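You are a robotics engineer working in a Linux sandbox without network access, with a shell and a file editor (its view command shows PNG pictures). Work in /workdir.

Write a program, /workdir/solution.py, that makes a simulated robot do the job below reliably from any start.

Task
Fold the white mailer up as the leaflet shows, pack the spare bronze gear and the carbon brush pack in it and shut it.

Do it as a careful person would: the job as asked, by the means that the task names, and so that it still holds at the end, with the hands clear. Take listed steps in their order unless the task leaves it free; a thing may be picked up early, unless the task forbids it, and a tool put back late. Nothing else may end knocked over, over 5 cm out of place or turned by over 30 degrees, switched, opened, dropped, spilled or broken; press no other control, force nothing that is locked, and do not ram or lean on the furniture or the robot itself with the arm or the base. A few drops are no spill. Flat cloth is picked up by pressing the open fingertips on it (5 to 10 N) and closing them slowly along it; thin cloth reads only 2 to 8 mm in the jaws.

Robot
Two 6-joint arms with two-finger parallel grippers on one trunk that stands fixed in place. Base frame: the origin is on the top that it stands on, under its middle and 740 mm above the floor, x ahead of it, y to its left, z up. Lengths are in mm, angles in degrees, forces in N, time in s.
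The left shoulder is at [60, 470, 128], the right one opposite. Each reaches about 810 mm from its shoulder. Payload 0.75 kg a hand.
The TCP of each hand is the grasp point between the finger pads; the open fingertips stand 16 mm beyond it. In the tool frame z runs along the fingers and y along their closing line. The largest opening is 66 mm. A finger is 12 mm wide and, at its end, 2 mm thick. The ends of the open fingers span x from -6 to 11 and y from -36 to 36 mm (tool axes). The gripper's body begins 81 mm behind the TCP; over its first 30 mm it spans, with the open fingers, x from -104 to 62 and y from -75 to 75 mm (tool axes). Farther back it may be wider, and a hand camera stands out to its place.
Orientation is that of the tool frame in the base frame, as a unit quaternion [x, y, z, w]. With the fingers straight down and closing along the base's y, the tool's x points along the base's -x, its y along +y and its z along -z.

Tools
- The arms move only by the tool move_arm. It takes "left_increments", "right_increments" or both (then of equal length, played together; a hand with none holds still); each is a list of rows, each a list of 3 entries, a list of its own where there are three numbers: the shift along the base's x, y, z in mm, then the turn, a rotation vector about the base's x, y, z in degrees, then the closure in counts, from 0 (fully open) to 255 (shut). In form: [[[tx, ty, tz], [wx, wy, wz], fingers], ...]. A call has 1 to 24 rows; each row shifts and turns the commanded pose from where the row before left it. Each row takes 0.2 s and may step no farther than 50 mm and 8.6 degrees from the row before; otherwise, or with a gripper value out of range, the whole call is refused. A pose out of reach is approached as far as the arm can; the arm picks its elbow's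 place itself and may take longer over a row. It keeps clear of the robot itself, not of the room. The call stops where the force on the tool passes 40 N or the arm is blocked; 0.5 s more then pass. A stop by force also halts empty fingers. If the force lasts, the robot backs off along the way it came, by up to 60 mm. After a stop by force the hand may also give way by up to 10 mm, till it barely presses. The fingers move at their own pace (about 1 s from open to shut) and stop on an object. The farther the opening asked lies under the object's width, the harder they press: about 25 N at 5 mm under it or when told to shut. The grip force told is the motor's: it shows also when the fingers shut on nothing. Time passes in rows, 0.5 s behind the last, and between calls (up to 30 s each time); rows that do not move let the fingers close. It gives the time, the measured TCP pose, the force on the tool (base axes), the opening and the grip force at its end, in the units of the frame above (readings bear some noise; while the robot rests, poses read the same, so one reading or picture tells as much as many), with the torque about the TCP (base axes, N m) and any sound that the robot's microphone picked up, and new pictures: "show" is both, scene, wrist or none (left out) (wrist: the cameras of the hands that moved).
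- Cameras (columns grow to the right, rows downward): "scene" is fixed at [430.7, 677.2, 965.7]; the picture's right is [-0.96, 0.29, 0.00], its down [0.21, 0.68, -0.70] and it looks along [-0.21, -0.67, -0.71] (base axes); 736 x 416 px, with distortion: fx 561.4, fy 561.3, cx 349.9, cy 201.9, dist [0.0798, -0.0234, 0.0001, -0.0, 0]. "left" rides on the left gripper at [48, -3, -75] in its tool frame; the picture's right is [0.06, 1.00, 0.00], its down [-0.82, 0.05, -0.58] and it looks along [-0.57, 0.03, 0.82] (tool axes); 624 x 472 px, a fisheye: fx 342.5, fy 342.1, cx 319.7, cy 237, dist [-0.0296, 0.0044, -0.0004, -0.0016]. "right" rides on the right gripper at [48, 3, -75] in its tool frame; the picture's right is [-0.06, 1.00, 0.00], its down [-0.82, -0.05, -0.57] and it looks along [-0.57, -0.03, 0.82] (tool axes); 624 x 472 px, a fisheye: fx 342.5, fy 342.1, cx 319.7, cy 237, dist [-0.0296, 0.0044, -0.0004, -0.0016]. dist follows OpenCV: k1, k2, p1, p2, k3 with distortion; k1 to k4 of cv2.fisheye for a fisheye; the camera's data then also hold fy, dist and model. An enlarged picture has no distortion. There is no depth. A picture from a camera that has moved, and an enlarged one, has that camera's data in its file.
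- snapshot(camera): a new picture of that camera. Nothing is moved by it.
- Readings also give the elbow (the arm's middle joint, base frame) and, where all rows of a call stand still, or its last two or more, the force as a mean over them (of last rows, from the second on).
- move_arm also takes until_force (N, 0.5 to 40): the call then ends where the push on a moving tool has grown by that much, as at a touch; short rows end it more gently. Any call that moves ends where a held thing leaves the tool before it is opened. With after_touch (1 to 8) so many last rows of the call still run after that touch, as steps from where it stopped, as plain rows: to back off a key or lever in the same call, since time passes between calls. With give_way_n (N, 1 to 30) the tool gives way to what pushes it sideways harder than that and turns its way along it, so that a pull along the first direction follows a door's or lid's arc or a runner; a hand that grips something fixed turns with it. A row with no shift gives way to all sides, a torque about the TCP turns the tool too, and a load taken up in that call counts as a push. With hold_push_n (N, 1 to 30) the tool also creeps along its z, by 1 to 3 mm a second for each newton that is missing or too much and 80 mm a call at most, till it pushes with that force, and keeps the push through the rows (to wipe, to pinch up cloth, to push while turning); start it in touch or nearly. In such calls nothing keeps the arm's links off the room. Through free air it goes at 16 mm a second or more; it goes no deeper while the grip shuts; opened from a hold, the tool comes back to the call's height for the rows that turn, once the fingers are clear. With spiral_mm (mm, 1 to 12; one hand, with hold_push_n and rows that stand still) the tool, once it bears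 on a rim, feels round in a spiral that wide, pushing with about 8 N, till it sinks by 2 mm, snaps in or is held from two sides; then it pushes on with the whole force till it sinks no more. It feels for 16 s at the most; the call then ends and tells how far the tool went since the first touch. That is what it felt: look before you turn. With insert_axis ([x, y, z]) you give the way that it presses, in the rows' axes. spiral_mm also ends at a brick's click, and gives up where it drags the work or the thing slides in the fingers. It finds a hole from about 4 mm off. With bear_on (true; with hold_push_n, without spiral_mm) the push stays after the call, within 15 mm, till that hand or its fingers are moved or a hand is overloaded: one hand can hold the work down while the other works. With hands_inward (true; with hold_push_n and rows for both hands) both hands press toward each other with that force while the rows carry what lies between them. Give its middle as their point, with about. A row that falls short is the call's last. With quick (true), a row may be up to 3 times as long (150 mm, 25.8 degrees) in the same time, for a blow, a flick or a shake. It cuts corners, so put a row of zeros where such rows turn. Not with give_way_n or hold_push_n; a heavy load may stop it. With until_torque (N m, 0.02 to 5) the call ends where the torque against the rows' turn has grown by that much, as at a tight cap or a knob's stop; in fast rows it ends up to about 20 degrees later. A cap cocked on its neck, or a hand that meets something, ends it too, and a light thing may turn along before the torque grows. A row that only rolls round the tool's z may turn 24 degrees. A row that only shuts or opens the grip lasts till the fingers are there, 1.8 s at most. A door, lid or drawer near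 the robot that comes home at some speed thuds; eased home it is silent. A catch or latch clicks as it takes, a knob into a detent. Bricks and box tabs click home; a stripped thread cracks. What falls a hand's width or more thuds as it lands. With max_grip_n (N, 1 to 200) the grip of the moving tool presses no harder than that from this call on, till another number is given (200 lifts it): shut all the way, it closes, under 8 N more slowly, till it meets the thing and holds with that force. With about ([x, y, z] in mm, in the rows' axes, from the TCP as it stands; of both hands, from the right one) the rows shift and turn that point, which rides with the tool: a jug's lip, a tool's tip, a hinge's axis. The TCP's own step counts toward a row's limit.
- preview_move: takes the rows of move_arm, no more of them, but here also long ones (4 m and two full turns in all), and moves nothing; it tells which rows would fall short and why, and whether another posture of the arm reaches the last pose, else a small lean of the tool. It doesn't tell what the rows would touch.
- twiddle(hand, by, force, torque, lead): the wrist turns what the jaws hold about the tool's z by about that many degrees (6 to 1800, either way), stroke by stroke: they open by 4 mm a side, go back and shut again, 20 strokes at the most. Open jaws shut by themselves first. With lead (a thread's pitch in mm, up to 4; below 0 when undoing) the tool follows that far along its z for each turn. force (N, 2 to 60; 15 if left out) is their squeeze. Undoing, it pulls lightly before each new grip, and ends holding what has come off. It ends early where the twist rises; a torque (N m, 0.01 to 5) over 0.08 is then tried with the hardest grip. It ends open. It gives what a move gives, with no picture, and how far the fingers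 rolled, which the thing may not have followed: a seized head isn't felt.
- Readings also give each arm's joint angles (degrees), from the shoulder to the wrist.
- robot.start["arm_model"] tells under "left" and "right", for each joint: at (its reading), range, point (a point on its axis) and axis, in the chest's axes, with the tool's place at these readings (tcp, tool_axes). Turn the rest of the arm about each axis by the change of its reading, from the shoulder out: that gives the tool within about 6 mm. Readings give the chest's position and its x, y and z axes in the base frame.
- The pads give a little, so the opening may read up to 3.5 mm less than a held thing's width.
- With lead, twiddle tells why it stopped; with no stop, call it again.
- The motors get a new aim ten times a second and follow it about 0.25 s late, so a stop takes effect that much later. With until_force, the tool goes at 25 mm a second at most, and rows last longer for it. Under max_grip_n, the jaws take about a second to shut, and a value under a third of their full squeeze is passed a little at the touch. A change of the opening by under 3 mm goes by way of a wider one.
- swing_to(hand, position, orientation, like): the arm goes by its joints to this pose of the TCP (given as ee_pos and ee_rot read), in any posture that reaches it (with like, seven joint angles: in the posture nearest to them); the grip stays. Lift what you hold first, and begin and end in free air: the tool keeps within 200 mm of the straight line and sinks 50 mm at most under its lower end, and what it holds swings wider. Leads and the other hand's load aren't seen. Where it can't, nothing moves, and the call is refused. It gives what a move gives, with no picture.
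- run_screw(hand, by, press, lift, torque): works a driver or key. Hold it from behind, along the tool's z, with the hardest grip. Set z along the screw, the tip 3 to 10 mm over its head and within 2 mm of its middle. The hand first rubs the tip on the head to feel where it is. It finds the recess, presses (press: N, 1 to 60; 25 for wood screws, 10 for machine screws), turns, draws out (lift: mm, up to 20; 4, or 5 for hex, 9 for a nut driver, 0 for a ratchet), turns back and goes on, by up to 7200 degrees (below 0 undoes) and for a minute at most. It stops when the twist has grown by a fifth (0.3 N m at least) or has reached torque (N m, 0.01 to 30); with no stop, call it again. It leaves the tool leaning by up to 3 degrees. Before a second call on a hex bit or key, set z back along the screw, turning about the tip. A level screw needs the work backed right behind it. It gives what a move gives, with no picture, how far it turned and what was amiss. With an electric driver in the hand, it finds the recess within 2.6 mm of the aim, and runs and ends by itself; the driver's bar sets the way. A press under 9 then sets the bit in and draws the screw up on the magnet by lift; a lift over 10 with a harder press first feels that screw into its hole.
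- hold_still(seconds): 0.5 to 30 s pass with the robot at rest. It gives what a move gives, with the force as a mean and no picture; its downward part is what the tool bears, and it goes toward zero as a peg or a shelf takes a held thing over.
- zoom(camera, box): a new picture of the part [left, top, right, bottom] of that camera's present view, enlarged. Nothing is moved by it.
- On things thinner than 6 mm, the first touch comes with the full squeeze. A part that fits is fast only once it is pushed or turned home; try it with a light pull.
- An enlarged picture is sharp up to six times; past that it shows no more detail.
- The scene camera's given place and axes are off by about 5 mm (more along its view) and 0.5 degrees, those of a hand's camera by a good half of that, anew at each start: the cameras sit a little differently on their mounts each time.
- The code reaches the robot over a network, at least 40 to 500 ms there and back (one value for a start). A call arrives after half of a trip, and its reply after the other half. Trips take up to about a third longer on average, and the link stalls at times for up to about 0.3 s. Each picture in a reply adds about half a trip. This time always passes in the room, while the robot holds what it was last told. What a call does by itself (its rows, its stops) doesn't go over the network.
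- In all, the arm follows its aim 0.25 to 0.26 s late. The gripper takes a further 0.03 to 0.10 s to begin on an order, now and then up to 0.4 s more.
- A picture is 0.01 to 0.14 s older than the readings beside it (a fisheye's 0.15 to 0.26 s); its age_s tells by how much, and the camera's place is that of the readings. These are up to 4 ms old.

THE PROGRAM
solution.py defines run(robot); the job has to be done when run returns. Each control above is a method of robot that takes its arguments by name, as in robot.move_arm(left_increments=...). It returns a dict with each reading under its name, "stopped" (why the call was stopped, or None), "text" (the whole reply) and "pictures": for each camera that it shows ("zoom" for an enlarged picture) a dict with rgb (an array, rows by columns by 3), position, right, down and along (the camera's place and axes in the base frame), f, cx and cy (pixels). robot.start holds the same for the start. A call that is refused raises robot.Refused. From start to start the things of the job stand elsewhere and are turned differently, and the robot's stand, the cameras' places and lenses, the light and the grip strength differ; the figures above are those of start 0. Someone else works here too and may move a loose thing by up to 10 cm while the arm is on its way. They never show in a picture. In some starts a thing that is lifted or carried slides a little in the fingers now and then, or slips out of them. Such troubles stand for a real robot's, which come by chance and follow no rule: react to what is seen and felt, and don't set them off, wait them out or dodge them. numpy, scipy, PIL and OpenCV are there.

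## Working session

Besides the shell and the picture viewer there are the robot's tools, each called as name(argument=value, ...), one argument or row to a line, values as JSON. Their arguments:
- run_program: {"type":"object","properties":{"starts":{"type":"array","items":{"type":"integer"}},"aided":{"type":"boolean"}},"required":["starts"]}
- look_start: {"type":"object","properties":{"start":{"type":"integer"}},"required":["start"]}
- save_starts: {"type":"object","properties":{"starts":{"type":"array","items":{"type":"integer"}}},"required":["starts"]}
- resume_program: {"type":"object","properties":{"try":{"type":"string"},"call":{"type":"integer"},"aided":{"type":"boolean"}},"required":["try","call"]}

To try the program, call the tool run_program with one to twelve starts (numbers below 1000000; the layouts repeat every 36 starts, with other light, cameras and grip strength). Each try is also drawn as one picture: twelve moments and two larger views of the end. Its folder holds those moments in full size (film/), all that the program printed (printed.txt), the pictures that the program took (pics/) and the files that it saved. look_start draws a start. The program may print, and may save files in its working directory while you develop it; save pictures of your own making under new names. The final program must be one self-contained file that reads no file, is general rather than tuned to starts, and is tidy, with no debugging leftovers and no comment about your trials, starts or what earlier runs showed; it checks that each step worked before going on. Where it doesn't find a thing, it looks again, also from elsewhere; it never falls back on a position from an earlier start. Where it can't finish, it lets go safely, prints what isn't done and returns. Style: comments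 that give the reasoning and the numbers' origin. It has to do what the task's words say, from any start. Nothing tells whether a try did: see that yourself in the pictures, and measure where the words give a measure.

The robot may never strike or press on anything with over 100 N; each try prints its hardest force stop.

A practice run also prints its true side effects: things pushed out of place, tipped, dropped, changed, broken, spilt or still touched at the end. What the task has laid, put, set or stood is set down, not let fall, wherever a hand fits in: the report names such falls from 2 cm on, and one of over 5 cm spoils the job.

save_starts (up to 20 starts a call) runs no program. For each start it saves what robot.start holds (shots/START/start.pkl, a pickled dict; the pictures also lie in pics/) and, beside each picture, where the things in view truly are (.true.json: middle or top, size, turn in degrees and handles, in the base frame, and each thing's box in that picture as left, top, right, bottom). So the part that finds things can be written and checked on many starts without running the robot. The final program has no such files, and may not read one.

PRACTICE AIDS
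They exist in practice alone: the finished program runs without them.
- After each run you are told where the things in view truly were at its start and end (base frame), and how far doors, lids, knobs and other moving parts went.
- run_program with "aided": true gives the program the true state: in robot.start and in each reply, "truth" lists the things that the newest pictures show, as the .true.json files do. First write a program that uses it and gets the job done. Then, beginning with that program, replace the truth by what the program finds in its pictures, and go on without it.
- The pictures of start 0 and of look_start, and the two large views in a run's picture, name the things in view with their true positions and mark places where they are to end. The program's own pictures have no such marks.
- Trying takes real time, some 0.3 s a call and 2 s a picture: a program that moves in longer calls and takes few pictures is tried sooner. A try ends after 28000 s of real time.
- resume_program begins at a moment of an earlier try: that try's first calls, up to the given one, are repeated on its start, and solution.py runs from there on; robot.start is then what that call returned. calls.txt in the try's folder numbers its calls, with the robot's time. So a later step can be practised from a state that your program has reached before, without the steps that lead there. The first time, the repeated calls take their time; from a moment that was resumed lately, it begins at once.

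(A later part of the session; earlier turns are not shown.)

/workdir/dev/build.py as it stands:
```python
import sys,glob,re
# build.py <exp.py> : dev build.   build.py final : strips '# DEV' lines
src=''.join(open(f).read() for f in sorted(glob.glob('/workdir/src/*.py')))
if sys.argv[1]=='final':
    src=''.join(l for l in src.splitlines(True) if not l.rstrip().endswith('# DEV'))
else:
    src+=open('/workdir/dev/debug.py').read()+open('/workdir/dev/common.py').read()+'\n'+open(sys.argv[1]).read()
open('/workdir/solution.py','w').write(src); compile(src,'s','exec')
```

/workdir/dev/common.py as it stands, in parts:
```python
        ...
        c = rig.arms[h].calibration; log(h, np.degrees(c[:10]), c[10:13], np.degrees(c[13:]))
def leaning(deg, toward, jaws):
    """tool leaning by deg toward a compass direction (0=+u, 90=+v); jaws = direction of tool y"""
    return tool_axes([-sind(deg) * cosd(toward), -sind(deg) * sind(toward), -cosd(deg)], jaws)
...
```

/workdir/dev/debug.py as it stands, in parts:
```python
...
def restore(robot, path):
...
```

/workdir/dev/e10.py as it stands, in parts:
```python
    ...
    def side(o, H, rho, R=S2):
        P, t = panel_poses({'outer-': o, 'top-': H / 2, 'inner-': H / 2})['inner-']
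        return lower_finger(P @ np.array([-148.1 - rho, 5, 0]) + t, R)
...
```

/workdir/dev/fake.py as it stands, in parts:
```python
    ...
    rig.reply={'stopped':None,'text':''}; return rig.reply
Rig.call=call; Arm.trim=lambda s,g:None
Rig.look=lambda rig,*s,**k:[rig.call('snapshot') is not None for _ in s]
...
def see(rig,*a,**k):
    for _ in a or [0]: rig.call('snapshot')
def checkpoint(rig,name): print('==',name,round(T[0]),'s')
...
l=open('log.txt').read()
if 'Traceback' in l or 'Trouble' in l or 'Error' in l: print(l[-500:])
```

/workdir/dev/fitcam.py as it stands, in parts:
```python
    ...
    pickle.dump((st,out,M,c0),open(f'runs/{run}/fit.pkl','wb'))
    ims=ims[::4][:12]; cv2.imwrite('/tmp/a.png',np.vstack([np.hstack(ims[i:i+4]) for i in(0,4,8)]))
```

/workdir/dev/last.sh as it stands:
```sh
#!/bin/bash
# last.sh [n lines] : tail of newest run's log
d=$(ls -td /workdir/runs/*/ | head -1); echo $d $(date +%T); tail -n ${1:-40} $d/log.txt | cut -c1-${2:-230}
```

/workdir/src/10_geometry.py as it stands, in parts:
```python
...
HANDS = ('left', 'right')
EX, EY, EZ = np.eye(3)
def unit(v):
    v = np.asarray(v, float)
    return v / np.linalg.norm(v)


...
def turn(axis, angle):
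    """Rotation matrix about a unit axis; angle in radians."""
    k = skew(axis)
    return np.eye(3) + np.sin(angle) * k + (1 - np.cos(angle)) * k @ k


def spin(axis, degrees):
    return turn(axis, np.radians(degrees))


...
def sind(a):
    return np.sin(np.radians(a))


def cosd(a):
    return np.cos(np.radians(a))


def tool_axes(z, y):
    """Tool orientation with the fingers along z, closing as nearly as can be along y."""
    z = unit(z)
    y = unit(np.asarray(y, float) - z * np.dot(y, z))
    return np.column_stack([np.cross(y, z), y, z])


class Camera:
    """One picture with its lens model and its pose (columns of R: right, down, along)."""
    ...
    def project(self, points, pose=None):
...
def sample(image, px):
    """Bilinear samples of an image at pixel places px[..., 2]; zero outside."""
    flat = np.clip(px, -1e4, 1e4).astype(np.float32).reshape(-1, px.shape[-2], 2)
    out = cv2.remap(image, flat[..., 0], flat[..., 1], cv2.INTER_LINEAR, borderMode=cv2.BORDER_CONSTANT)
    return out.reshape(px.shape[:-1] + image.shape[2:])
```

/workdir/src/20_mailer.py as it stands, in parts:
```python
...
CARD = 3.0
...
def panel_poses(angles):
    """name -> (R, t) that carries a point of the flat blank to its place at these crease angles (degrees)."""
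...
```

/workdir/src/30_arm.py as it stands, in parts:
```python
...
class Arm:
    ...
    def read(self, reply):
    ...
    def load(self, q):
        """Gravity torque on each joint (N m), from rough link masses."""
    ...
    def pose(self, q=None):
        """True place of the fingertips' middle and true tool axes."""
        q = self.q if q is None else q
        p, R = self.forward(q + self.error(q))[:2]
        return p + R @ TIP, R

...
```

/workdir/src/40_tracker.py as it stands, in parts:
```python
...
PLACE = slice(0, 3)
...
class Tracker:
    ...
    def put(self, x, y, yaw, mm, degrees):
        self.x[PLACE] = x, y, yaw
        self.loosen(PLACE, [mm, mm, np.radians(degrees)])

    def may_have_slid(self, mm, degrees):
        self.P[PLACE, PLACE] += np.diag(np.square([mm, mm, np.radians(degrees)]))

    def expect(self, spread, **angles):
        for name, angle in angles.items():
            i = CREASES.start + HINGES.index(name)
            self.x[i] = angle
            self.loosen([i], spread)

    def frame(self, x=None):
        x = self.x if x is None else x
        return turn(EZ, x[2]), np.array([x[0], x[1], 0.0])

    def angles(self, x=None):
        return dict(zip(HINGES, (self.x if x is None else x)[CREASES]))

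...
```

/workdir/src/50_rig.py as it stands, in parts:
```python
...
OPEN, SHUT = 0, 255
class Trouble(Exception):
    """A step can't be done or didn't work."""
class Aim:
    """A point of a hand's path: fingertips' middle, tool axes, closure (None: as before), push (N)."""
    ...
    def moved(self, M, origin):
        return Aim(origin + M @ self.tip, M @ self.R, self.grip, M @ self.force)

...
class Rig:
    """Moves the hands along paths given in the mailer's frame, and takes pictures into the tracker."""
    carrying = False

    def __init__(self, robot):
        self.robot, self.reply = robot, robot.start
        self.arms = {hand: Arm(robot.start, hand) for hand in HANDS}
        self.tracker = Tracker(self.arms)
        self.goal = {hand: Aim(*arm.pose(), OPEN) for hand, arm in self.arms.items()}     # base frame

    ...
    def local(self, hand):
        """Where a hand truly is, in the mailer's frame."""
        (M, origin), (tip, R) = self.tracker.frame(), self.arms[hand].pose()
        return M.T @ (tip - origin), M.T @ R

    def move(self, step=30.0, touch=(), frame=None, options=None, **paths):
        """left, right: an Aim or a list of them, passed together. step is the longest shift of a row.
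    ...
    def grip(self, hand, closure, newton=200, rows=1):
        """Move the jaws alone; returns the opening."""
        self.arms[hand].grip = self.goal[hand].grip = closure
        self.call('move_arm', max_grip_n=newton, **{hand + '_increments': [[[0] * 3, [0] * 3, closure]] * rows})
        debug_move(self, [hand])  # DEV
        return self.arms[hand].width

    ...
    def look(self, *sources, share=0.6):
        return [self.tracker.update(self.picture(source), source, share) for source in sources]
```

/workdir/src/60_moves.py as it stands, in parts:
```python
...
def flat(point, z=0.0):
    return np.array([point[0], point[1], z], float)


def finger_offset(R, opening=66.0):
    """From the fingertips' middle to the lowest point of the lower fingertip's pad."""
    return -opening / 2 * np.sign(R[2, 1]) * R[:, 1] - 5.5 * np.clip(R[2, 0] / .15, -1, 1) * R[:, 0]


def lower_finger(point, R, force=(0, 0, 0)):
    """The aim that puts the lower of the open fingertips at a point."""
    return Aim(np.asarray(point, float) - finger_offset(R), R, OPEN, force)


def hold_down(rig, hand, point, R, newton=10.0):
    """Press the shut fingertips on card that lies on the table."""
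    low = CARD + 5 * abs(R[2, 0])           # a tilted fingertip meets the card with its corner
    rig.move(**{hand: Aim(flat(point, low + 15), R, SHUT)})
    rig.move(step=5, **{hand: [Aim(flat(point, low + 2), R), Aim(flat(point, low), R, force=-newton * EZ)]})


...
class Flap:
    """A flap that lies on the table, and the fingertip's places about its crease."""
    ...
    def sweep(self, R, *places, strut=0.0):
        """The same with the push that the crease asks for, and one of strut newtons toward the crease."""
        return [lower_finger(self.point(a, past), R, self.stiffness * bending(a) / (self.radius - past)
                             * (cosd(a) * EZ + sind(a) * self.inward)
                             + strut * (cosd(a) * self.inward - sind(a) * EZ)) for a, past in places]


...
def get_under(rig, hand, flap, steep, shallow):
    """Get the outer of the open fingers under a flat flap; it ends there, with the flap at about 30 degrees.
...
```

```bash
cd /workdir; cut -c1-170 runs/048_start32/log.txt | tail -22
```

```text
#31 47s/51 R[-72.8 -19.6  79.4] e[0.2 0.4 1. ] F[-15   8   0] w1.9 | M(248,26,2) y93 t0 o-=95 t-=-2 i-=14
#32 49s/56 R[-114.9  -19.6   57.7] e[3.7 0.4 0.2] F[-24   7  10] w1.9 | M(248,26,2) y93 t0 o-=47 t-=14 i-=74
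#33 50s/58 R[-111.6  -19.7   57.5] e[ 5.8  0.3 -0.6] F[-27   4  16] w2.6 | M(248,26,2) y93 t0 o-=46 t-=35 i-=58
#34 51s/60 R[-106.8  -19.7   50.6] e[ 7.7  0.3 -7.9] F[-27   3  10] w2.6 | M(248,26,2) y93 t0 o-=43 t-=119 i-=-23
#35 53s/63 R[-102.1  -19.7   64.6] e[1.8 0.3 0.4] F[ 27 -11  -2] w1.9 | M(248,26,2) y93 t0 o-=55 t-=67 i-=8
#36 54s/67 R[-98.9 -19.7 119.7] e[ 1.5  0.3 -1. ] F[ 3 -1 -5] w40.3 | M(248,26,2) y93 t0 o-=45 t-=60 i-=5
== checkpoint a call 36
#37 57s/72 R[-159.7  -20.    63. ] e[-0.7 -0.   1.1] F[1 0 5] w62.4 | M(248,26,2) y93 t0 o-=45 t-=60 i-=5
#38 59s/76 R[-97.  -20.2  57. ] e[ 0.5 -0.2 -0.3] F[-8  6  1] w49.3 | M(248,26,2) y93 t0 o-=67 t-=80 i-=11
#39 61s/79 R[-67.  -21.6  56.4] e[-1.9 -1.6  0.3] F[-9  6  0] w47.4 | M(248,26,2) y93 t0 o-=87 t-=74 i-=10
#40 62s/82 R[-63.9 -21.3  50. ] e[-0.9 -1.3  0.9] F[-10   5   0] w47.4 | M(248,26,2) y93 t0 o-=89 t-=85 i-=14
#41 63s/84 R[-64.8 -20.3  36.3] e[-0.5 -0.3  0.3] F[-10   6   1] w42.2 | M(248,26,2) y93 t0 o-=88 t-=102 i-=22
#42 64s/87 R[-69.5 -20.9  22.7] e[ 0.5 -0.9  1.2] F[-10   5   3] w30.4 | M(248,26,2) y93 t0 o-=89 t-=119 i-=29
#43 66s/91 R[-75.2 -21.2  22.1] e[ 2.3 -1.2  9.1] F[ 3 -2 17] w22.7 | M(248,26,2) y93 t0 o-=84 t-=144 i-=11
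== checkpoint p call 43
#44 67s/93 R[-76.3 -20.9  21.8] e[ 3.7 -0.9  9.8] F[10 -5  4] w21.8 | M(248,26,2) y93 t0 o-=83 t-=149 i-=6
== checkpoint b call 44
#45 73s/103 R[-76.8 -21.   22. ] e[ 3.2 -1.  10. ] F[-2  1  0] w27.5 | M(248,26,2) y93 t0 o-=80 t-=140 i-=14
#46 76s/109 R[-139.5  -21.7  110.3] e[ 0.5 -1.7  0.3] F[ 9 -7  0] | M(248,26,2) y93 t0 o-=49 t-=84 i-=5
#48 see zoom | M(248,26,2) y93 t0 o-=49 t-=84 i-=5
#49 see right | M(248,26,2) y93 t0 o-=49 t-=84 i-=5
== checkpoint c call 49
```

```bash
cd /workdir
python3 - <<'E'
import json,glob,numpy as np
for s in range(36):
    f=sorted(glob.glob(f'shots/{s}/**/*scene.true.json',recursive=True))
    if not f: f=sorted(glob.glob(f'shots/{s}/*.true.json'))
    T={}
    for g in glob.glob(f'shots/{s}/**/*.true.json',recursive=True):
        d=json.load(open(g)); d=d if isinstance(d,list) else d.get('things',d)
        for t in d: T[t['name']]=t
    if s==0: print([ (k) for k in T if 'mailer' not in k], T.get('white mailer'))
    o=f'{s:2d} '
    for k in T:
        if k=='white mailer' or 'mailer' not in k:
            t=T[k]; c=t.get('centre') or t.get('top'); o+=f"{k.split()[-1][:4]}({c[0]:.0f},{c[1]:.0f},y{t.get('yaw',0):.0f}) "
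    print(o)
E
```

```text
['spare bronze gear', 'carbon brush pack'] {'name': 'white mailer', 'centre': [238.0, -30.0, 2.0], 'size': [166.0, 98.0, 3.0], 'yaw': 102.0, 'tilt': 0, 'foot_top_z': [0.0, 3.0], 'box': [143, -57, 403, 99]}
 0 mail(238,-30,y102) gear(14,-265,y-96) pack(133,-237,y85) 
 1 mail(179,40,y121) gear(158,-294,y-13) pack(75,-135,y38) 
 2 mail(201,163,y60) gear(39,-128,y49) pack(169,-112,y91) 
 3 mail(193,19,y54) gear(327,-222,y83) pack(214,-303,y-50) 
 4 mail(271,137,y95) gear(151,-163,y-1) pack(109,-278,y-34) 
 5 mail(221,126,y103) gear(156,-218,y-158) pack(37,-128,y-50) 
 6 mail(184,131,y114) gear(139,-175,y-70) pack(9,-127,y-4) 
 7 mail(178,26,y103) gear(100,-226,y54) pack(-4,-201,y-104) 
 8 mail(148,-18,y98) gear(59,-282,y-42) pack(236,-333,y26) 
 9 mail(265,104,y69) gear(68,-198,y114) pack(339,-214,y145) 
10 mail(224,83,y127) gear(228,-277,y-133) pack(33,-241,y81) 
11 mail(214,117,y123) gear(170,-243,y-128) 
12 mail(189,21,y116) gear(177,-223,y-77) pack(80,-225,y59) 
13 mail(237,1,y68) gear(192,-319,y16) pack(15,-268,y66) 
14 mail(162,7,y62) gear(83,-320,y-109) pack(230,-427,y-132) 
15 mail(223,96,y64) gear(172,-201,y98) pack(18,-252,y0) 
16 mail(189,172,y128) gear(22,-104,y-8) pack(236,-234,y-130) 
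17 mail(246,-22,y78) gear(45,-252,y66) pack(152,-339,y-165) 
18 mail(177,11,y75) gear(119,-224,y170) pack(20,-177,y-100) 
19 mail(158,55,y59) gear(46,-159,y-162) pack(144,-238,y-65) 
20 mail(188,96,y69) gear(117,-208,y-133) pack(-2,-127,y-162) 
21 mail(189,-2,y111) gear(-1,-263,y57) pack(235,-359,y130) 
22 mail(184,50,y76) gear(62,-134,y116) pack(197,-210,y5) 
23 mail(215,63,y94) gear(72,-209,y57) pack(184,-243,y174) 
24 mail(292,-15,y83) gear(156,-242,y40) pack(166,-330,y93) 
25 mail(213,17,y119) gear(250,-226,y-122) pack(0,-201,y-167) 
26 mail(191,117,y55) gear(15,-146,y-125) pack(217,-126,y-134) 
27 mail(173,36,y79) gear(207,-269,y-6) pack(27,-141,y-93) 
28 mail(-4,-154,y-99) gear(55,216,y-100) pack(235,170,y131) leaf(392,-110,y-91) 
29 mail(198,109,y124) gear(242,-245,y131) pack(46,-224,y176) 
30 mail(249,65,y73) gear(271,-242,y-104) 
31 mail(177,54,y61) pack(280,-250,y-118) 
32 mail(247,25,y93) gear(277,-340,y-72) pack(60,-215,y138) 
33 mail(195,60,y93) gear(37,-129,y-55) pack(96,-293,y-30) 
34 mail(280,72,y121) gear(133,-177,y-122) pack(249,-224,y-2) 
35 mail(144,60,y122) gear(57,-269,y-99) pack(139,-362,y-165) 
```

```bash
cd /workdir; cat > dev/ortho.py <<'E'
# top-down rectified scene pictures: python3 dev/ortho.py starts... -> /tmp/a.png
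import sys,pickle
exec(open('/workdir/src/10_geometry.py').read())
ims=[]
for s in sys.argv[1:]:
    st=pickle.load(open(f'/workdir/shots/{s}/start.pkl','rb')); c=Camera(st['pictures']['scene'])
    xs=np.arange(-350,500,3.); ys=np.arange(-520,450,3.)
    P=np.stack([*np.meshgrid(xs,ys[::-1]),np.zeros((len(ys),len(xs)))],-1)
    im=sample(c.rgb,c.project(P))[:,:,::-1].copy()
    f=lambda x,y:(int((x+350)/3),int((449-y)/3))
    for x0,y0,col in ((205,5,(0,0,255)),):
        for n,(a,b,cc,d) in dict(a=(106,206,-107,-206),b=(-107,120,-200,-120),c=(-200,67,-251,-67)).items():
            cv2.rectangle(im,f(x0+a,y0+b),f(x0+cc,y0+d),col,1)
    cv2.putText(im,s,(5,15),0,.5,(0,255,0),1); ims.append(im)
while len(ims)%6: ims.append(0*im)
cv2.imwrite('/tmp/a.png',np.vstack([np.hstack(ims[i:i+6]) for i in range(0,len(ims),6)]))
E
python3 dev/ortho.py $(seq 0 17); cp /tmp/a.png /tmp/b.png; python3 dev/ortho.py $(seq 18 35)
```

```text
(no output)
```

View /tmp/b.png

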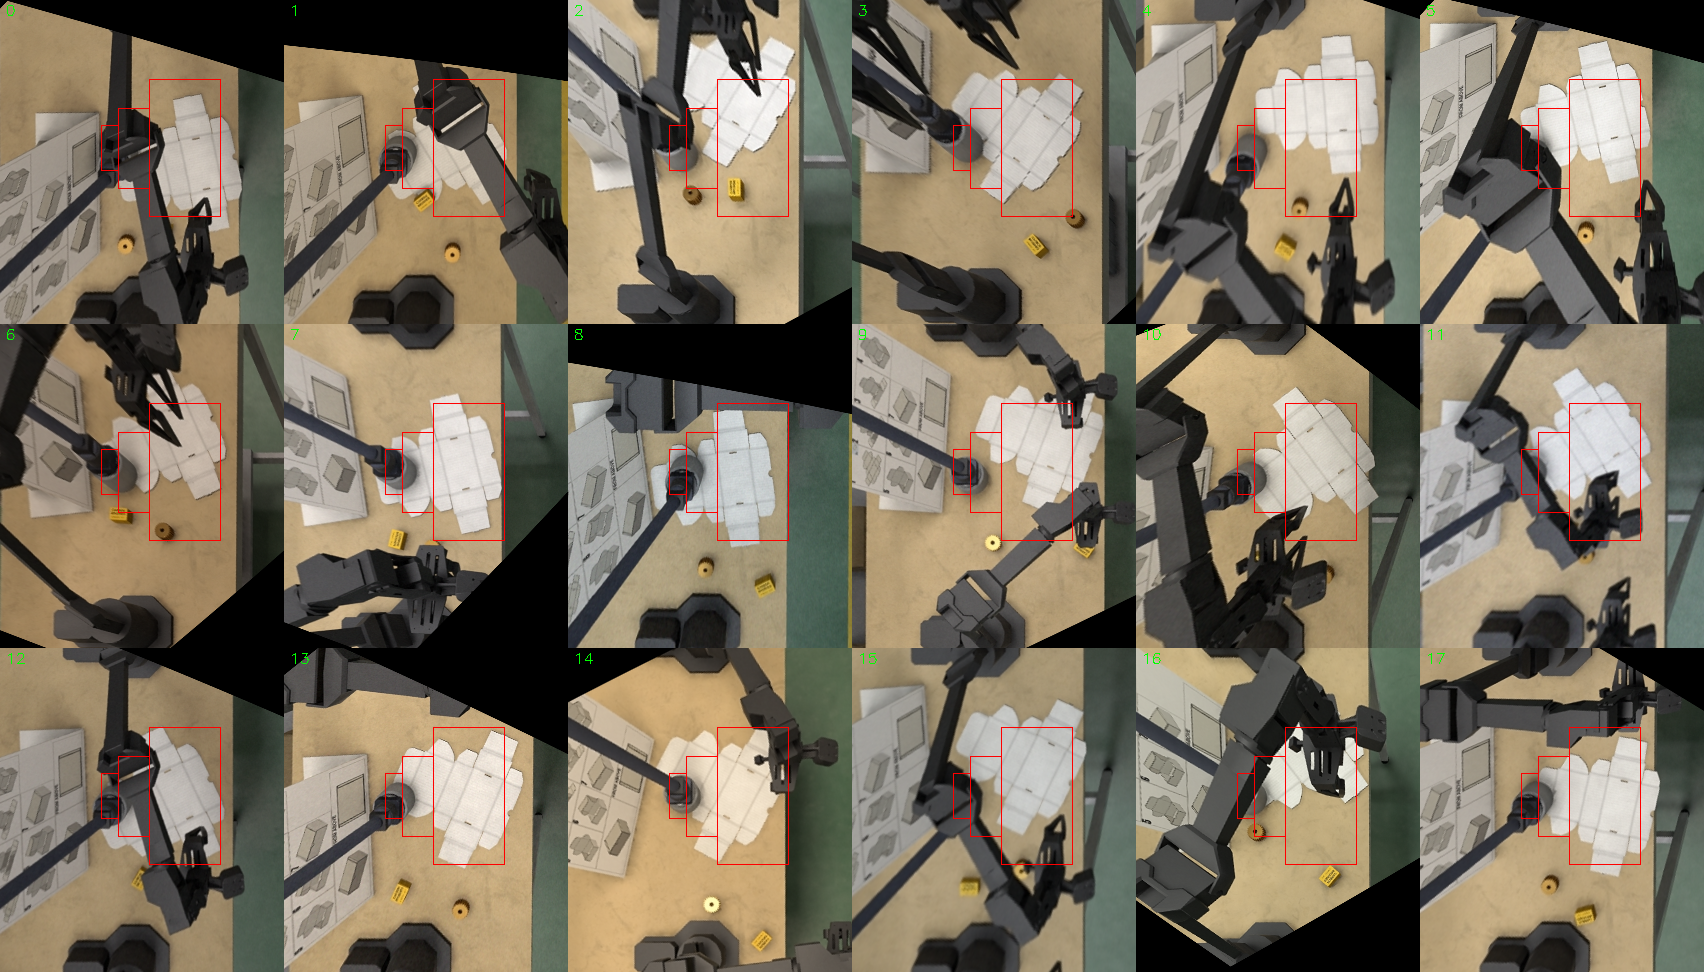

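View /tmp/a.png

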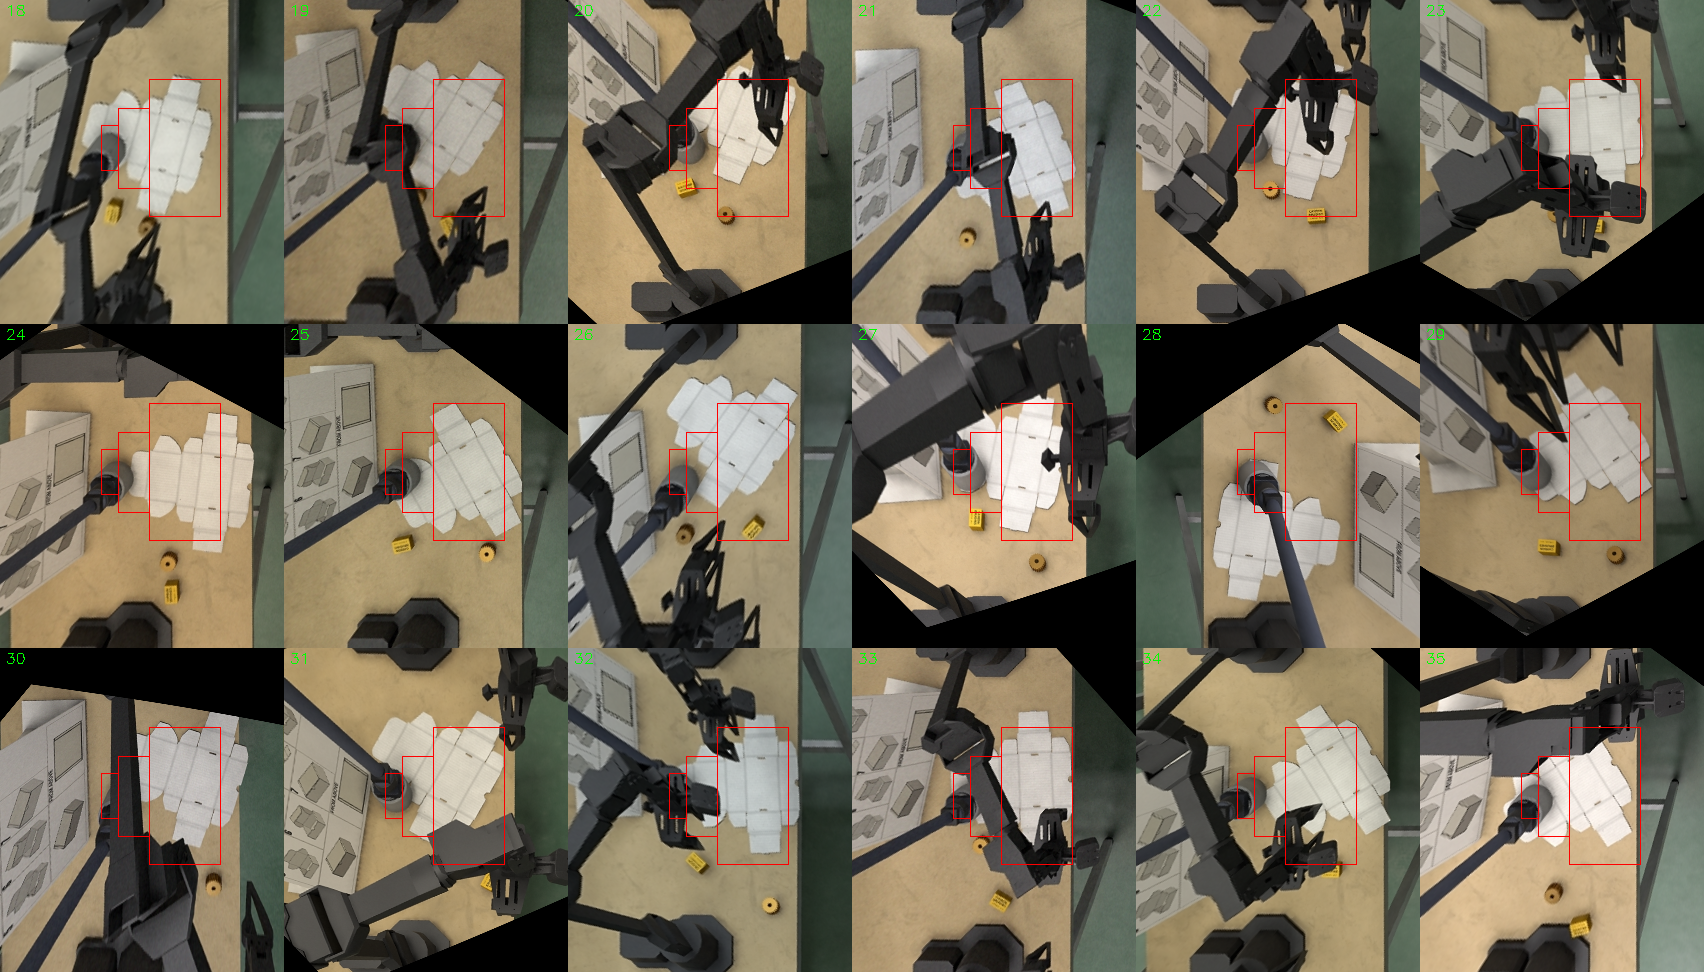

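```bash
cd /workdir
python3 - <<'E'
s=open('src/60_moves.py').read()
s=s.replace('''def finger_offset(''','''SIDE = {'left': 1, 'right': -1}             # the end of the mailer (sign of u) that each hand works at
OTHER = {'left': 'right', 'right': 'left'}
BASE = np.eye(3), np.zeros(3)


def compass(degrees):
    return np.array([cosd(degrees), sind(degrees), 0.0])


def pointing(back, camera):
    """Tool axes with the wrist in the direction back from the fingertips, and the hand's camera on that side."""
    return tool_axes(-unit(back), np.cross(-unit(back), camera))


def leaning(hand, lean, toward, camera):
    """Tool axes by compass directions: 0 is outward at the hand's own end of the mailer, 90 is toward the lid."""
    mirror = np.array([SIDE[hand], 1, 1])
    return pointing(mirror * (sind(lean) * compass(toward) + cosd(lean) * EZ), mirror * compass(camera))


def closure(opening):
    return 255 * (1 - opening / 66)


def on_panel(name, point, **angles):
    """Where a point of the flat blank lies at these crease angles."""
    R, t = panel_poses(angles)[name]
    return R @ np.asarray(point, float) + t


def finger_offset(''',1)
s=s.replace('''def hold_down(rig, hand, point, R, newton=10.0):
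    """Press the shut fingertips on card that lies on the table."""
    low = CARD + 5 * abs(R[2, 0])           # a tilted fingertip meets the card with its corner
    rig.move(**{hand: Aim(flat(point, low + 15), R, SHUT)})
    rig.move(step=5, **{hand: [Aim(flat(point, low + 2), R), Aim(flat(point, low), R, force=-newton * EZ)]})
''','''def pressing(point, R, newton, grip=SHUT):
    """The aims that bring the fingertips down on card that lies on the table: over it, near it, pressing."""
    low = CARD + 5 * abs(R[2, 0])           # a tilted fingertip meets the card with its corner
    return [Aim(flat(point, low + up), R, grip, -force * EZ) for up, force in ((15, 0), (2, 0), (0, newton))]


def hold_down(rig, hand, point, R, newton=10.0, grip=SHUT):
    over, *down = pressing(point, R, newton, grip)
    rig.move(**{hand: over})
    rig.move(step=5, **{hand: down})


def lift(rig, height, *hands):
    """Take the load off these hands, then raise their fingertips straight up to this height."""
    goals = {hand: rig.goal[hand] for hand in hands}
    rig.move(frame=BASE, **{hand: [Aim(g.tip + EZ, g.R), Aim(flat(g.tip, max(height, g.tip[2] + 2)), g.R)]
                            for hand, g in goals.items()})
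''',1)
open('src/60_moves.py','w').write(s)
c=open('dev/common.py').read()
i=c.index('def leaning'); j=c.index('def now')
open('dev/common.py','w').write(c[:i]+c[j:])
E
cat > src/70_walls.py <<'E'


# ---------------------------------------------------------------- front and back wall, ears
def look_over(rig, height=110):
    """Both hands look at the mailer from beside its ends."""
    rig.move(**{hand: Aim((170 * s, 0, height), leaning(hand, 20, 0, 90), OPEN) for hand, s in SIDE.items()})
    return rig.look(*HANDS)


def drag(rig, x, y, slack=4.0):
    """Slide the blank to this place, with its lid toward the robot, under a fingertip at each end."""
    for _ in range(5):
        start = rig.tracker.x[PLACE].copy()
        way = np.array([x, y, np.pi / 2]) - start
        if abs(way[0]) < slack and abs(way[1]) < 10 and abs(way[2]) < np.radians(2):
            return
        aims = {hand: pressing((170 * s, 20), leaning(hand, 15, 0, 90), 7) for hand, s in SIDE.items()}
        rig.move(**{hand: a[0] for hand, a in aims.items()})
        rig.move(step=5, **{hand: a[1:] for hand, a in aims.items()})
        before = [rig.local(hand)[0] for hand in HANDS]
        paths = {}
        for hand, a in aims.items():
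            path = paths[hand] = [a[2].moved(*rig.tracker.frame(start + t * way)) for t in np.linspace(0, 1, 7)]
            for aim, last in zip(path[1:], path):
                aim.force += 0.35 * 7 * unit(aim.tip - last.tip + 1e-6)     # the table's friction
        rig.move(step=12, frame=BASE, **paths)
        after = [rig.arms[hand].pose()[0] for hand in HANDS]
        yaw = np.arctan2(*(after[0] - after[1])[1::-1]) - np.arctan2(*(before[0] - before[1])[1::-1])
        middle = np.mean(after, 0) - turn(EZ, yaw) @ np.mean(before, 0)
        rig.tracker.put(middle[0], middle[1], yaw, 4, 1.5)
        for hand in HANDS:
            rig.goal[hand].tip[:2] = rig.arms[hand].pose()[0][:2]
        lift(rig, 30, *HANDS)
        look_over(rig)
    raise Trouble('the blank could not be slid into place')


def raise_front_wall(rig):
    """Bend the front wall over as far as it goes; it springs back to nearly upright."""
    steep, shallow = (pointing(spin(EX, a) @ (-sind(12), 0, cosd(12)), -EX) for a in (15, 33))
    holder = leaning('left', 33, 0, -90)
    wall = Flap((-42, -106.2), (0, 1), 57.2, 2.6)
    rig.move(right=lower_finger((-42, -112, 30), steep), left=Aim((15, 33, 30), holder, SHUT))
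    hold_down(rig, 'left', (15, 33), holder, 15)
    get_under(rig, 'right', wall, steep, shallow)
    rig.move(right=wall.sweep(shallow, (45, 10), *[(a, 12) for a in (60, 75, 90, 110, 130)]), step=14, touch=HANDS)
    wall.stiffness = 2.0
    rig.move(right=wall.sweep(shallow, (145, 12), (160, 12), (170, 12)), step=8, touch=HANDS)
    rig.move(right=wall.path(shallow, *[(a, 12) for a in (150, 125, 100, 75, 60)], (60, -25)), step=25)
    rig.tracker.expect(5, **{'front': 80, 'front ear+': -28, 'front ear-': -28})
    rig.tracker.may_have_slid(2, 1)
    lift(rig, 90, *HANDS)


def raise_back_wall(rig):
    """The back wall has no free edge: lift it by the lid's wing, then press on it from behind."""
    holder = leaning('left', 33, 0, 90)
    steep, shallow = leaning('right', 15, 0, -90), leaning('right', 33, 0, -90)
    wing = Flap((-120, 162), (1, 0), 48.4, 0.8)
    rig.move(left=Aim((70, 150, 90), leaning('left', 33, -20, -90), SHUT), right=Aim((-170, 100, 90), leaning('right', 15, 0, 0)))
    rig.move(right=lower_finger((-124, 162, 40), steep))
    hold_down(rig, 'left', (50, 162), leaning('left', 33, -20, -90), 15)
    get_under(rig, 'right', wing, steep, shallow)

    def grasp(back, opening=0.0, out=0.0):
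        """At the wing, with the tool leaning outward; the wing's own crease makes up the difference."""
        radial, normal = spin(EX, back) @ EY, spin(EX, back) @ EZ
        along = unit(-sind(38) * EX + cosd(38) * (EZ if back < 90 else radial))
        bend = np.degrees(np.arctan2(along @ normal, -along[0]))
        R, t = panel_poses({'back': back, 'wing-': bend})['wing-']
        return Aim(R @ (-106, 162, CARD / 2) + t + out * along, tool_axes(-along, R[:, 2] * np.sign(shallow[2, 1])), closure(opening))

    rig.move(step=8, touch=HANDS, right=[by_finger(on_panel('wing-', (u, 162, 0), **{'wing-': a}), shallow, w, -EX)
                                        for u, a, w in ((-110, 40, 55), (-107, 48, 35))] + [grasp(0, 14)])
    rig.grip('right', SHUT)
    checkpoint(rig, 'w')  # DEV
    lift(rig, 40, 'left')
    rig.move(left=[Aim((100, 100, 90), leaning('left', 33, 0, 0)), Aim((66, -20, 70), holder)])
    hold_down(rig, 'left', (66, -20), holder, 15)
    rig.move(step=18, touch=HANDS, right=[grasp(a) for a in range(10, 101, 10)])
    rig.move(step=25, right=[grasp(a) for a in (85, 70, 55, 48)] + [grasp(48, 30), grasp(48, 45, 45)])
    rig.tracker.expect(8, **{'back': 48, 'wing-': 25})
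    rig.tracker.expect(3, lid=0)
    checkpoint(rig, 'v')  # DEV
    lift(rig, 90, 'left')
    holder = leaning('left', 30, 0, 0)
    rig.move(left=Aim((185, 14, 40), holder, closure(48)))
    hold_down(rig, 'left', (185, 14), holder, 15, closure(48))

    def behind(back, u, radius, off, lean, toward, push=0.0):
        R = leaning('right', lean, toward, 0)
        point = on_panel('back', (u, 49 + radius, -off), back=back)
        return Aim(point, R, SHUT, push * spin(EX, back) @ EZ)

    rig.move(right=[behind(48, -150, 125, 25, 30, 0), behind(40, -130, 100, 12, 30, 0)])
    rig.move(step=15, touch=HANDS, right=[behind(a, -98, 100, 8, 30, 0, .5) for a in (45, 60, 75, 90)]
             + [behind(105, -92, 100, 5, 28, 20, .6), behind(120, -80, 95, 2, 24, 50, .7)])
    rig.move(step=12, touch=HANDS, right=[behind(125, -55, 70, 1, 22, 80, 1), behind(128, -20, 45, 0, 20, 90, 1.5)])
    checkpoint(rig, 'u')  # DEV
    rig.move(step=6, touch=HANDS, right=[behind(140, -20, 45, 0, 15, 90, 3), behind(150, -20, 45, 0, 10, 90, 8), behind(155, -20, 45, 0, 10, 90, 17)])
    rig.move(step=15, right=[behind(145, -20, 45, 0, 15, 90), behind(128, -30, 50, 0, 20, 90), behind(120, -80, 95, 2, 24, 50),
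                             behind(100, -98, 100, 8, 30, 10), behind(75, -100, 100, 10, 30, 0), behind(70, -150, 125, 15, 30, 0)])
    rig.tracker.expect(5, **{'back': 80, 'back ear+': -28, 'back ear-': -28})
    rig.tracker.may_have_slid(3, 2)
    lift(rig, 90, 'left')
E
cat >> src/60_moves.py <<'E'


def by_finger(point, R, opening, toward):
    """The aim that puts one fingertip at a point: the one that lies toward that direction."""
    return Aim(point - opening / 2 * R[:, 1] * np.sign(R[:, 1] @ toward), R, closure(opening))
E
cat > dev/e21.py <<'E'
@guarded
def run(robot):
    rig = restore(robot, '/workdir/runs/012_start32/ck_cal.pkl'); tr = rig.tracker
    drag(rig, 210, 5); checkpoint(rig, 'F')
    raise_front_wall(rig); look_over(rig); checkpoint(rig, 'f')
    drag(rig, 304, 5, 3); checkpoint(rig, 'B')
    raise_back_wall(rig); look_over(rig); see(rig, 'zoom'); checkpoint(rig, 'b')
E
python3 dev/build.py dev/e21.py; python3 dev/fake.py | tail -40
```

```text
EXC
time 53
e[-4.9  9.8 -6.1] F[ 9 -8 -2] | M(247,25,2) y93 t0
#48 49s/2 L[174.6  22.5  30. ] e[ 0.  0. -0.] F[-7 -7 -1] R[-174.7   22.6   30. ] e[-0.  0. -0.] F[ 9 -8 -2] | M(247,25,2) y93 t0
#49 51s/2 L[170.   0. 110.] e[ 0.  0. -0.] F[-7 -7 -1] R[-170.    0.  110.] e[-0.  0. -0.] F[ 9 -8 -2] | M(247,25,2) y93 t0
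Traceback (most recent call last):
  File "<string>", line 1027, in run
  File "<string>", line 1051, in run
  File "<string>", line 881, in drag
Trouble: the blank could not be slid into place
```

```bash
cd /workdir; sed -i 's/^Rig.call=call; /Arm.give=lambda s,q,f:np.zeros(6); Rig.call=call; /' dev/fake.py; sed -i "s/print(l\[-500:\])/print(l[l.index('Traceback'):][-400:])/" dev/fake.py; python3 dev/fake.py | tail -40
```

```text
== F 12 s
== f 56 s
== B 67 s
EXC
time 67
Traceback (most recent call last):
  File "<string>", line 1027, in run
  File "<string>", line 1054, in run
  File "<string>", line 906, in raise_back_wall
  File "<string>", line 635, in move
Trouble: the left hand cannot reach [183.  94.  94.]
```

```bash
cd /workdir; python3 - <<'E'
s=open('src/70_walls.py').read()
s=s.replace("Aim((70, 150, 90), leaning('left', 33, -20, -90), SHUT)","Aim((70, 150, 90), holder, SHUT)")
s=s.replace("hold_down(rig, 'left', (50, 162), leaning('left', 33, -20, -90), 15)","hold_down(rig, 'left', (50, 162), holder, 15)")
s=s.replace("[Aim((100, 100, 90), leaning('left', 33, 0, 0)), Aim((66, -20, 70), holder)]","Aim((66, -20, 30), holder)")
s=s.replace("    lift(rig, 40, 'left')\n","    lift(rig, 25, 'left')\n")
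s=s.replace("holder = leaning('left', 33, 0, -90)","holder = leaning('left', 33, 0, 90)")
open('src/70_walls.py','w').write(s)
E
python3 dev/build.py dev/e21.py; python3 dev/fake.py | tail -40
```

```text
== F 12 s
#29  hands 18
#30  hands 16
#31  hands 16
#36  hands 8
#37  hands 16
== f 49 s
== B 60 s
#59  r jointstep -19
EXC
time 87
Traceback (most recent call last):
  File "<string>", line 1027, in run
  File "<string>", line 1054, in run
  File "<string>", line 919, in raise_back_wall
  File "<string>", line 635, in move
Trouble: the right hand cannot reach [142. -88.  29.]
```

```bash
cd /workdir; python3 - <<'E'
s=open('src/70_walls.py').read()
s=s.replace("""    holder = leaning('left', 33, 0, 90)
    wall = Flap""","""    holder = leaning('left', 33, 0, -90)
    wall = Flap""")
s=s.replace("left=Aim((15, 33, 30), holder, SHUT))","left=[Aim((100, 20, 80), leaning('left', 25, 0, 0), SHUT), Aim((15, 33, 30), holder)])")
s=s.replace("""    lift(rig, 90, *HANDS)

""","""    lift(rig, 90, *HANDS)
    rig.move(left=Aim((150, 0, 100), leaning('left', 25, 0, 0), OPEN))

""")
s=s.replace("steep, shallow = leaning('right', 15, 0, -90), leaning('right', 33, 0, -90)","steep, shallow = (pointing(spin(EX, 18) @ (-sind(a), 0, cosd(a)), -EY) for a in (15, 33))")
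s=s.replace("""        radial, normal = spin(EX, back) @ EY, spin(EX, back) @ EZ
        along = unit(-sind(38) * EX + cosd(38) * (EZ if back < 90 else radial))
        bend = np.degrees(np.arctan2(along @ normal, -along[0]))
""","""        along = -leaning('right', 42, -25, 0)[:, 2]
        bend = np.degrees(np.arctan2(along @ spin(EX, back) @ EZ, -along[0]))
""")
open('src/70_walls.py','w').write(s)
E
python3 dev/build.py dev/e21.py; python3 dev/fake.py | tail -40
```

```text
== F 12 s
== f 56 s
== B 68 s
#61  r jointstep -17
EXC
time 94
Traceback (most recent call last):
  File "<string>", line 1027, in run
  File "<string>", line 1054, in run
  File "<string>", line 919, in raise_back_wall
  File "<string>", line 635, in move
Trouble: the right hand cannot reach [142. -83.  32.]
```

```bash
cd /workdir; sed -i 's/(-sind(a), 0, cosd(a)), -EY) for a in (15, 33))/(-sind(a), 0, cosd(a)), EY) for a in (15, 33))/' src/70_walls.py; python3 - <<'E'
s=open('src/70_walls.py').read()
s=s.replace(", right=Aim((-170, 100, 90), leaning('right', 15, 0, 0)))\n    rig.move(right=lower_finger((-124, 162, 40), steep))",", right=lower_finger((-124, 162, 60), steep))")
s=s.replace("rig.move(right=[behind(48, -150, 125, 25, 30, 0), behind(40","rig.move(right=[Aim((-170, 130, 110), leaning('right', 25, -10, 80)), behind(48, -170, 125, 25, 25, 0), behind(40")
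open('src/70_walls.py','w').write(s)
E
python3 dev/build.py dev/e21.py; python3 dev/fake.py | tail -40
```

```text
== F 12 s
== f 56 s
== B 68 s
#60  r jointstep -16
== w 92 s
== v 109 s
#76  r rail-lid 4
== u 130 s
== b 146 s
time 146
```

resume_program(
  try="012_start32",
  call=16,
  aided=true,
)

```text
start 32: the program ran to its end; ended at 64 s after 31 calls; force stops 0; side effects: spares box is still touched; picture: runs/050_start32/film.png
truly, at the start (base frame, mm): white mailer middle [247.0, 25.0, 2.0], turned 93.0 degrees; spare bronze gear middle [277.0, -340.0, 8.0], turned -72.0 degrees; white mailer inside top [243.0, 25.0, 3.0], turned 93.0 degrees; carbon brush pack middle [60.0, -215.0, 9.0], turned 138.0 degrees; white mailer front wall middle [325.0, 29.0, 2.0], turned to 0.0 degrees (shut 90.0, open 0.0); white mailer left front ear middle [329.0, -72.0, 2.0], turned to -0.0 degrees (shut 90.0, open 0.0); white mailer left outer wall middle [253.0, -87.0, 2.0], turned to -0.0 degrees (shut 90.0, open 0.0); white mailer left wall top middle [254.0, -119.0, 2.0], turned to -0.0 degrees (shut 90.0, open 0.0); white mailer back wall middle [169.0, 22.0, 2.0], turned to -0.0 degrees (shut 90.0, open 0.0); white mailer left back ear middle [176.0, -79.0, 2.0], turned to 0.0 degrees (shut 90.0, open 0.0); white mailer left inner wall middle [256.0, -151.0, 2.0], turned to -0.0 degrees (shut 90.0, open 0.0); white mailer right front ear middle [319.0, 130.0, 2.0], turned to -0.0 degrees (shut 90.0, open 0.0); white mailer right outer wall middle [242.0, 138.0, 2.0], turned to -0.0 degrees (shut 90.0, open 0.0); white mailer right back ear middle [166.0, 123.0, 2.0], turned to 0.0 degrees (shut 90.0, open 0.0); white mailer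 right wall top middle [240.0, 170.0, 2.0], turned to -0.0 degrees (shut 90.0, open 0.0); white mailer lid middle [93.0, 18.0, 2.0], turned to -0.0 degrees (shut 90.0, open 0.0)
truly, at the end (base frame, mm): white mailer middle [211.0, 5.0, 2.0], turned 90.0 degrees; spare bronze gear middle [277.0, -340.0, 8.0], turned -72.0 degrees; white mailer inside top [207.0, 5.0, 3.0], turned 90.0 degrees; carbon brush pack middle [60.0, -215.0, 9.0], turned 138.0 degrees; white mailer front wall middle [289.0, 5.0, 2.0], turned to 1.3 degrees (shut 90.0, open 0.0); white mailer back wall middle [133.0, 4.0, 2.0], turned to 0.0 degrees (shut 90.0, open 0.0); white mailer left front ear middle [288.0, -96.0, 2.0], turned to 0.0 degrees (shut 90.0, open 0.0); white mailer right back ear middle [134.0, 106.0, 2.0], turned to 0.0 degrees (shut 90.0, open 0.0); white mailer right outer wall middle [211.0, 117.0, 2.0], turned to 0.0 degrees (shut 90.0, open 0.0); white mailer left outer wall middle [212.0, -108.0, 2.0], turned to 0.0 degrees (shut 90.0, open 0.0); white mailer lid middle [57.0, 4.0, 2.0], turned to 0.0 degrees (shut 90.0, open 0.0); white mailer right wall top middle [210.0, 150.0, 2.0], turned to -0.2 degrees (shut 90.0, open 0.0); white mailer left back ear middle [135.0, -97.0, 2.0], turned to 0.0 degrees (shut 90.0, open 0.0); white mailer left wall top middle [212.0, -140.0, 2.0], turned to -0.2 degrees (shut 90.0, open 0.0); white mailer right lid wing middle [56.0, 97.0, 2.0], turned to 0.0 degrees (shut 90.0, open 0.0); white mailer right front ear middle [287.0, 106.0, 2.0], turned to 0.0 degrees (shut 90.0, open 0.0)
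truly, parts that move: white mailer front wall turns from 90 (shut) to 0 (open) degrees: 0 at the start, 0 to 1.3 on the way, 1.3 at the end; white mailer left front ear turns from 90 (shut) to 0 (open) degrees: -0 at the start, -0 to -0 on the way, 0 at the end; white mailer left outer wall turns from 90 (shut) to 0 (open) degrees: -0 at the start, -0.1 to -0 on the way, 0 at the end; white mailer left wall top turns from 90 (shut) to 0 (open) degrees: -0 at the start, -0.2 to -0 on the way, -0.2 at the end; white mailer back wall turns from 90 (shut) to 0 (open) degrees: -0 at the start, -0 to -0 on the way, 0 at the end; white mailer left back ear turns from 90 (shut) to 0 (open) degrees: 0 at the start, 0 to 0 on the way, 0 at the end; white mailer left inner wall turns from 90 (shut) to 0 (open) degrees: -0 at the start, -0 to 0.2 on the way, 0.2 at the end; white mailer right front ear turns from 90 (shut) to 0 (open) degrees: -0 at the start, -0 to -0 on the way, 0 at the end
EXC
```

```bash
cd /workdir; dev/last.sh 45 200 | grep -v '^  File\|^    '
```

```text
/workdir/runs/050_start32/ 14:02:33
#20 29s/15 L[172.4  19.2  28.8] e[-0.7 -1.4 -1.2] F[-1  1 -8] R[-173.    21.8   29.1] e[-0.1 -0.1 -0.9] F[ 1  0 -8] | M(211,4,2) y90 t0
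#21 30s/16 L[170.6  -0.1 110. ] e[ 0.6 -0.1  0. ] F[-2  0 -7] R[-169.4    1.5  109.3] e[ 0.6  1.5 -0.7] F[ 2  0 -7] | M(211,4,2) y90 t0
#22 match left 260/261 ok (213.3,5.7) y90.1 sd[1.4 1.3]  | M(211,4,2) y90 t0
#23 match right 258/258 ok (213.7,5.6) y90.2 sd[1.  1.2]  | M(211,4,2) y90 t0
== checkpoint F call 23
#25 38s/29 R[-36.9 -82.1  38.8] e[-0.3 -1.7 -0.9] F[-9  7  0] L[13.9 33.9 29. ] e[-1.1  0.9 -1. ] F[9 1 3] | M(211,4,2) y90 t0
#26 38s/30 L[14.9 33.8 17.7] e[-0.1  0.8 -0.3] F[-2  0  4] | M(211,4,2) y90 t0
#27 40s/33 L[17.4 33.8  1.7] e[ 2.4  0.8 -1.3] F[-7 -2 18] | M(211,4,2) y90 t0
#28 41s/35 R[-36.6 -77.4  21.7] e[0.  0.2 0. ] F[ 2 -2  5] | M(211,4,2) y90 t0
#29 match right 152/164 ok (214.2,6.8) y90.1 sd[1.3 1.2]  | M(211,4,2) y90 t0
#30 43s/40 R[-36.6 -77.2  11.3] e[0.  0.4 3.1] F[0 0 8] | M(211,4,2) y90 t0
#31 44s/43 R[-37.3 -75.5  11.6] e[-0.7 -4.8  1.4] F[10 -9 -5] | M(211,4,2) y90 t0
#32 46s/46 R[-37.1 -71.   19.2] e[-0.5 -0.4  1. ] F[ 2 -1 -8] | M(211,4,2) y90 t0
#33 47s/48 R[-37.5 -80.7  24. ] e[-0.9 -2.   0.8] F[-11   9   0] | M(211,4,2) y90 t0
#34 match right 161/161 ok (216.9,5.9) y90.0 sd[1.3 1.2]  | M(211,4,2) y90 t0
#35 49s/53 R[-35.9 -77.5  11.5] e[0.7 1.2 3.3] F[ 2 -2 11] | M(211,4,2) y90 t0
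#36 50s/55 R[-36.2 -72.5  11.6] e[ 0.5 -1.9  1.1] F[ 15 -10  -4] | M(211,5,2) y90 t0
#37 52s/59 R[-35.9 -69.8  19. ] e[0.7 0.8 0.5] F[ 2 -1 -7] | M(211,5,2) y90 t0
#38 53s/61 R[-37.5 -77.2  22.1] e[-0.9 -0.5 -1.4] F[-10   8   0] | M(211,5,2) y90 t0
#39 match right 159/160 ok (217.3,5.8) y89.8 sd[1.3 1.2]  | M(211,5,2) y90 t0
#40 55s/66 R[-36.1 -75.9  11.6] e[0.5 0.7 3.5] F[ 0 -1 12] | M(211,5,2) y90 t0
#41 56s/69 R[-35.1 -72.5  12.4] e[ 1.5 -1.9  1.7] F[ 15 -11  -4] | M(211,5,2) y90 t0
#42 58s/72 R[-35.6 -69.8  20.6] e[1.1 0.8 2. ] F[ 1 -1 -7] | M(211,5,2) y90 t0
#43 59s/73 R[-35.8 -81.2  25.2] e[ 0.8 -1.6  1.6] F[-11   8   1] | M(211,5,2) y90 t0
#44 match right 159/159 ok (217.9,6.2) y90.0 sd[1.3 1.2]  | M(211,5,2) y90 t0
#45 61s/78 R[-36.7 -78.6  11.6] e[-0.1  1.1  3.4] F[ 0 -1 12] | M(211,5,2) y90 t0
#46 62s/81 R[-35.8 -71.7  11.5] e[ 0.8 -1.1  1. ] F[ 13 -11  -4] | M(211,5,2) y90 t0
#47 64s/85 R[-36.1 -70.   18.5] e[ 0.6  0.6 -0. ] F[ 2 -2 -6] | M(211,5,2) y90 t0 front=1
Traceback (most recent call last):
<run_path>.Trouble: a flap could not be lifted off the table
```

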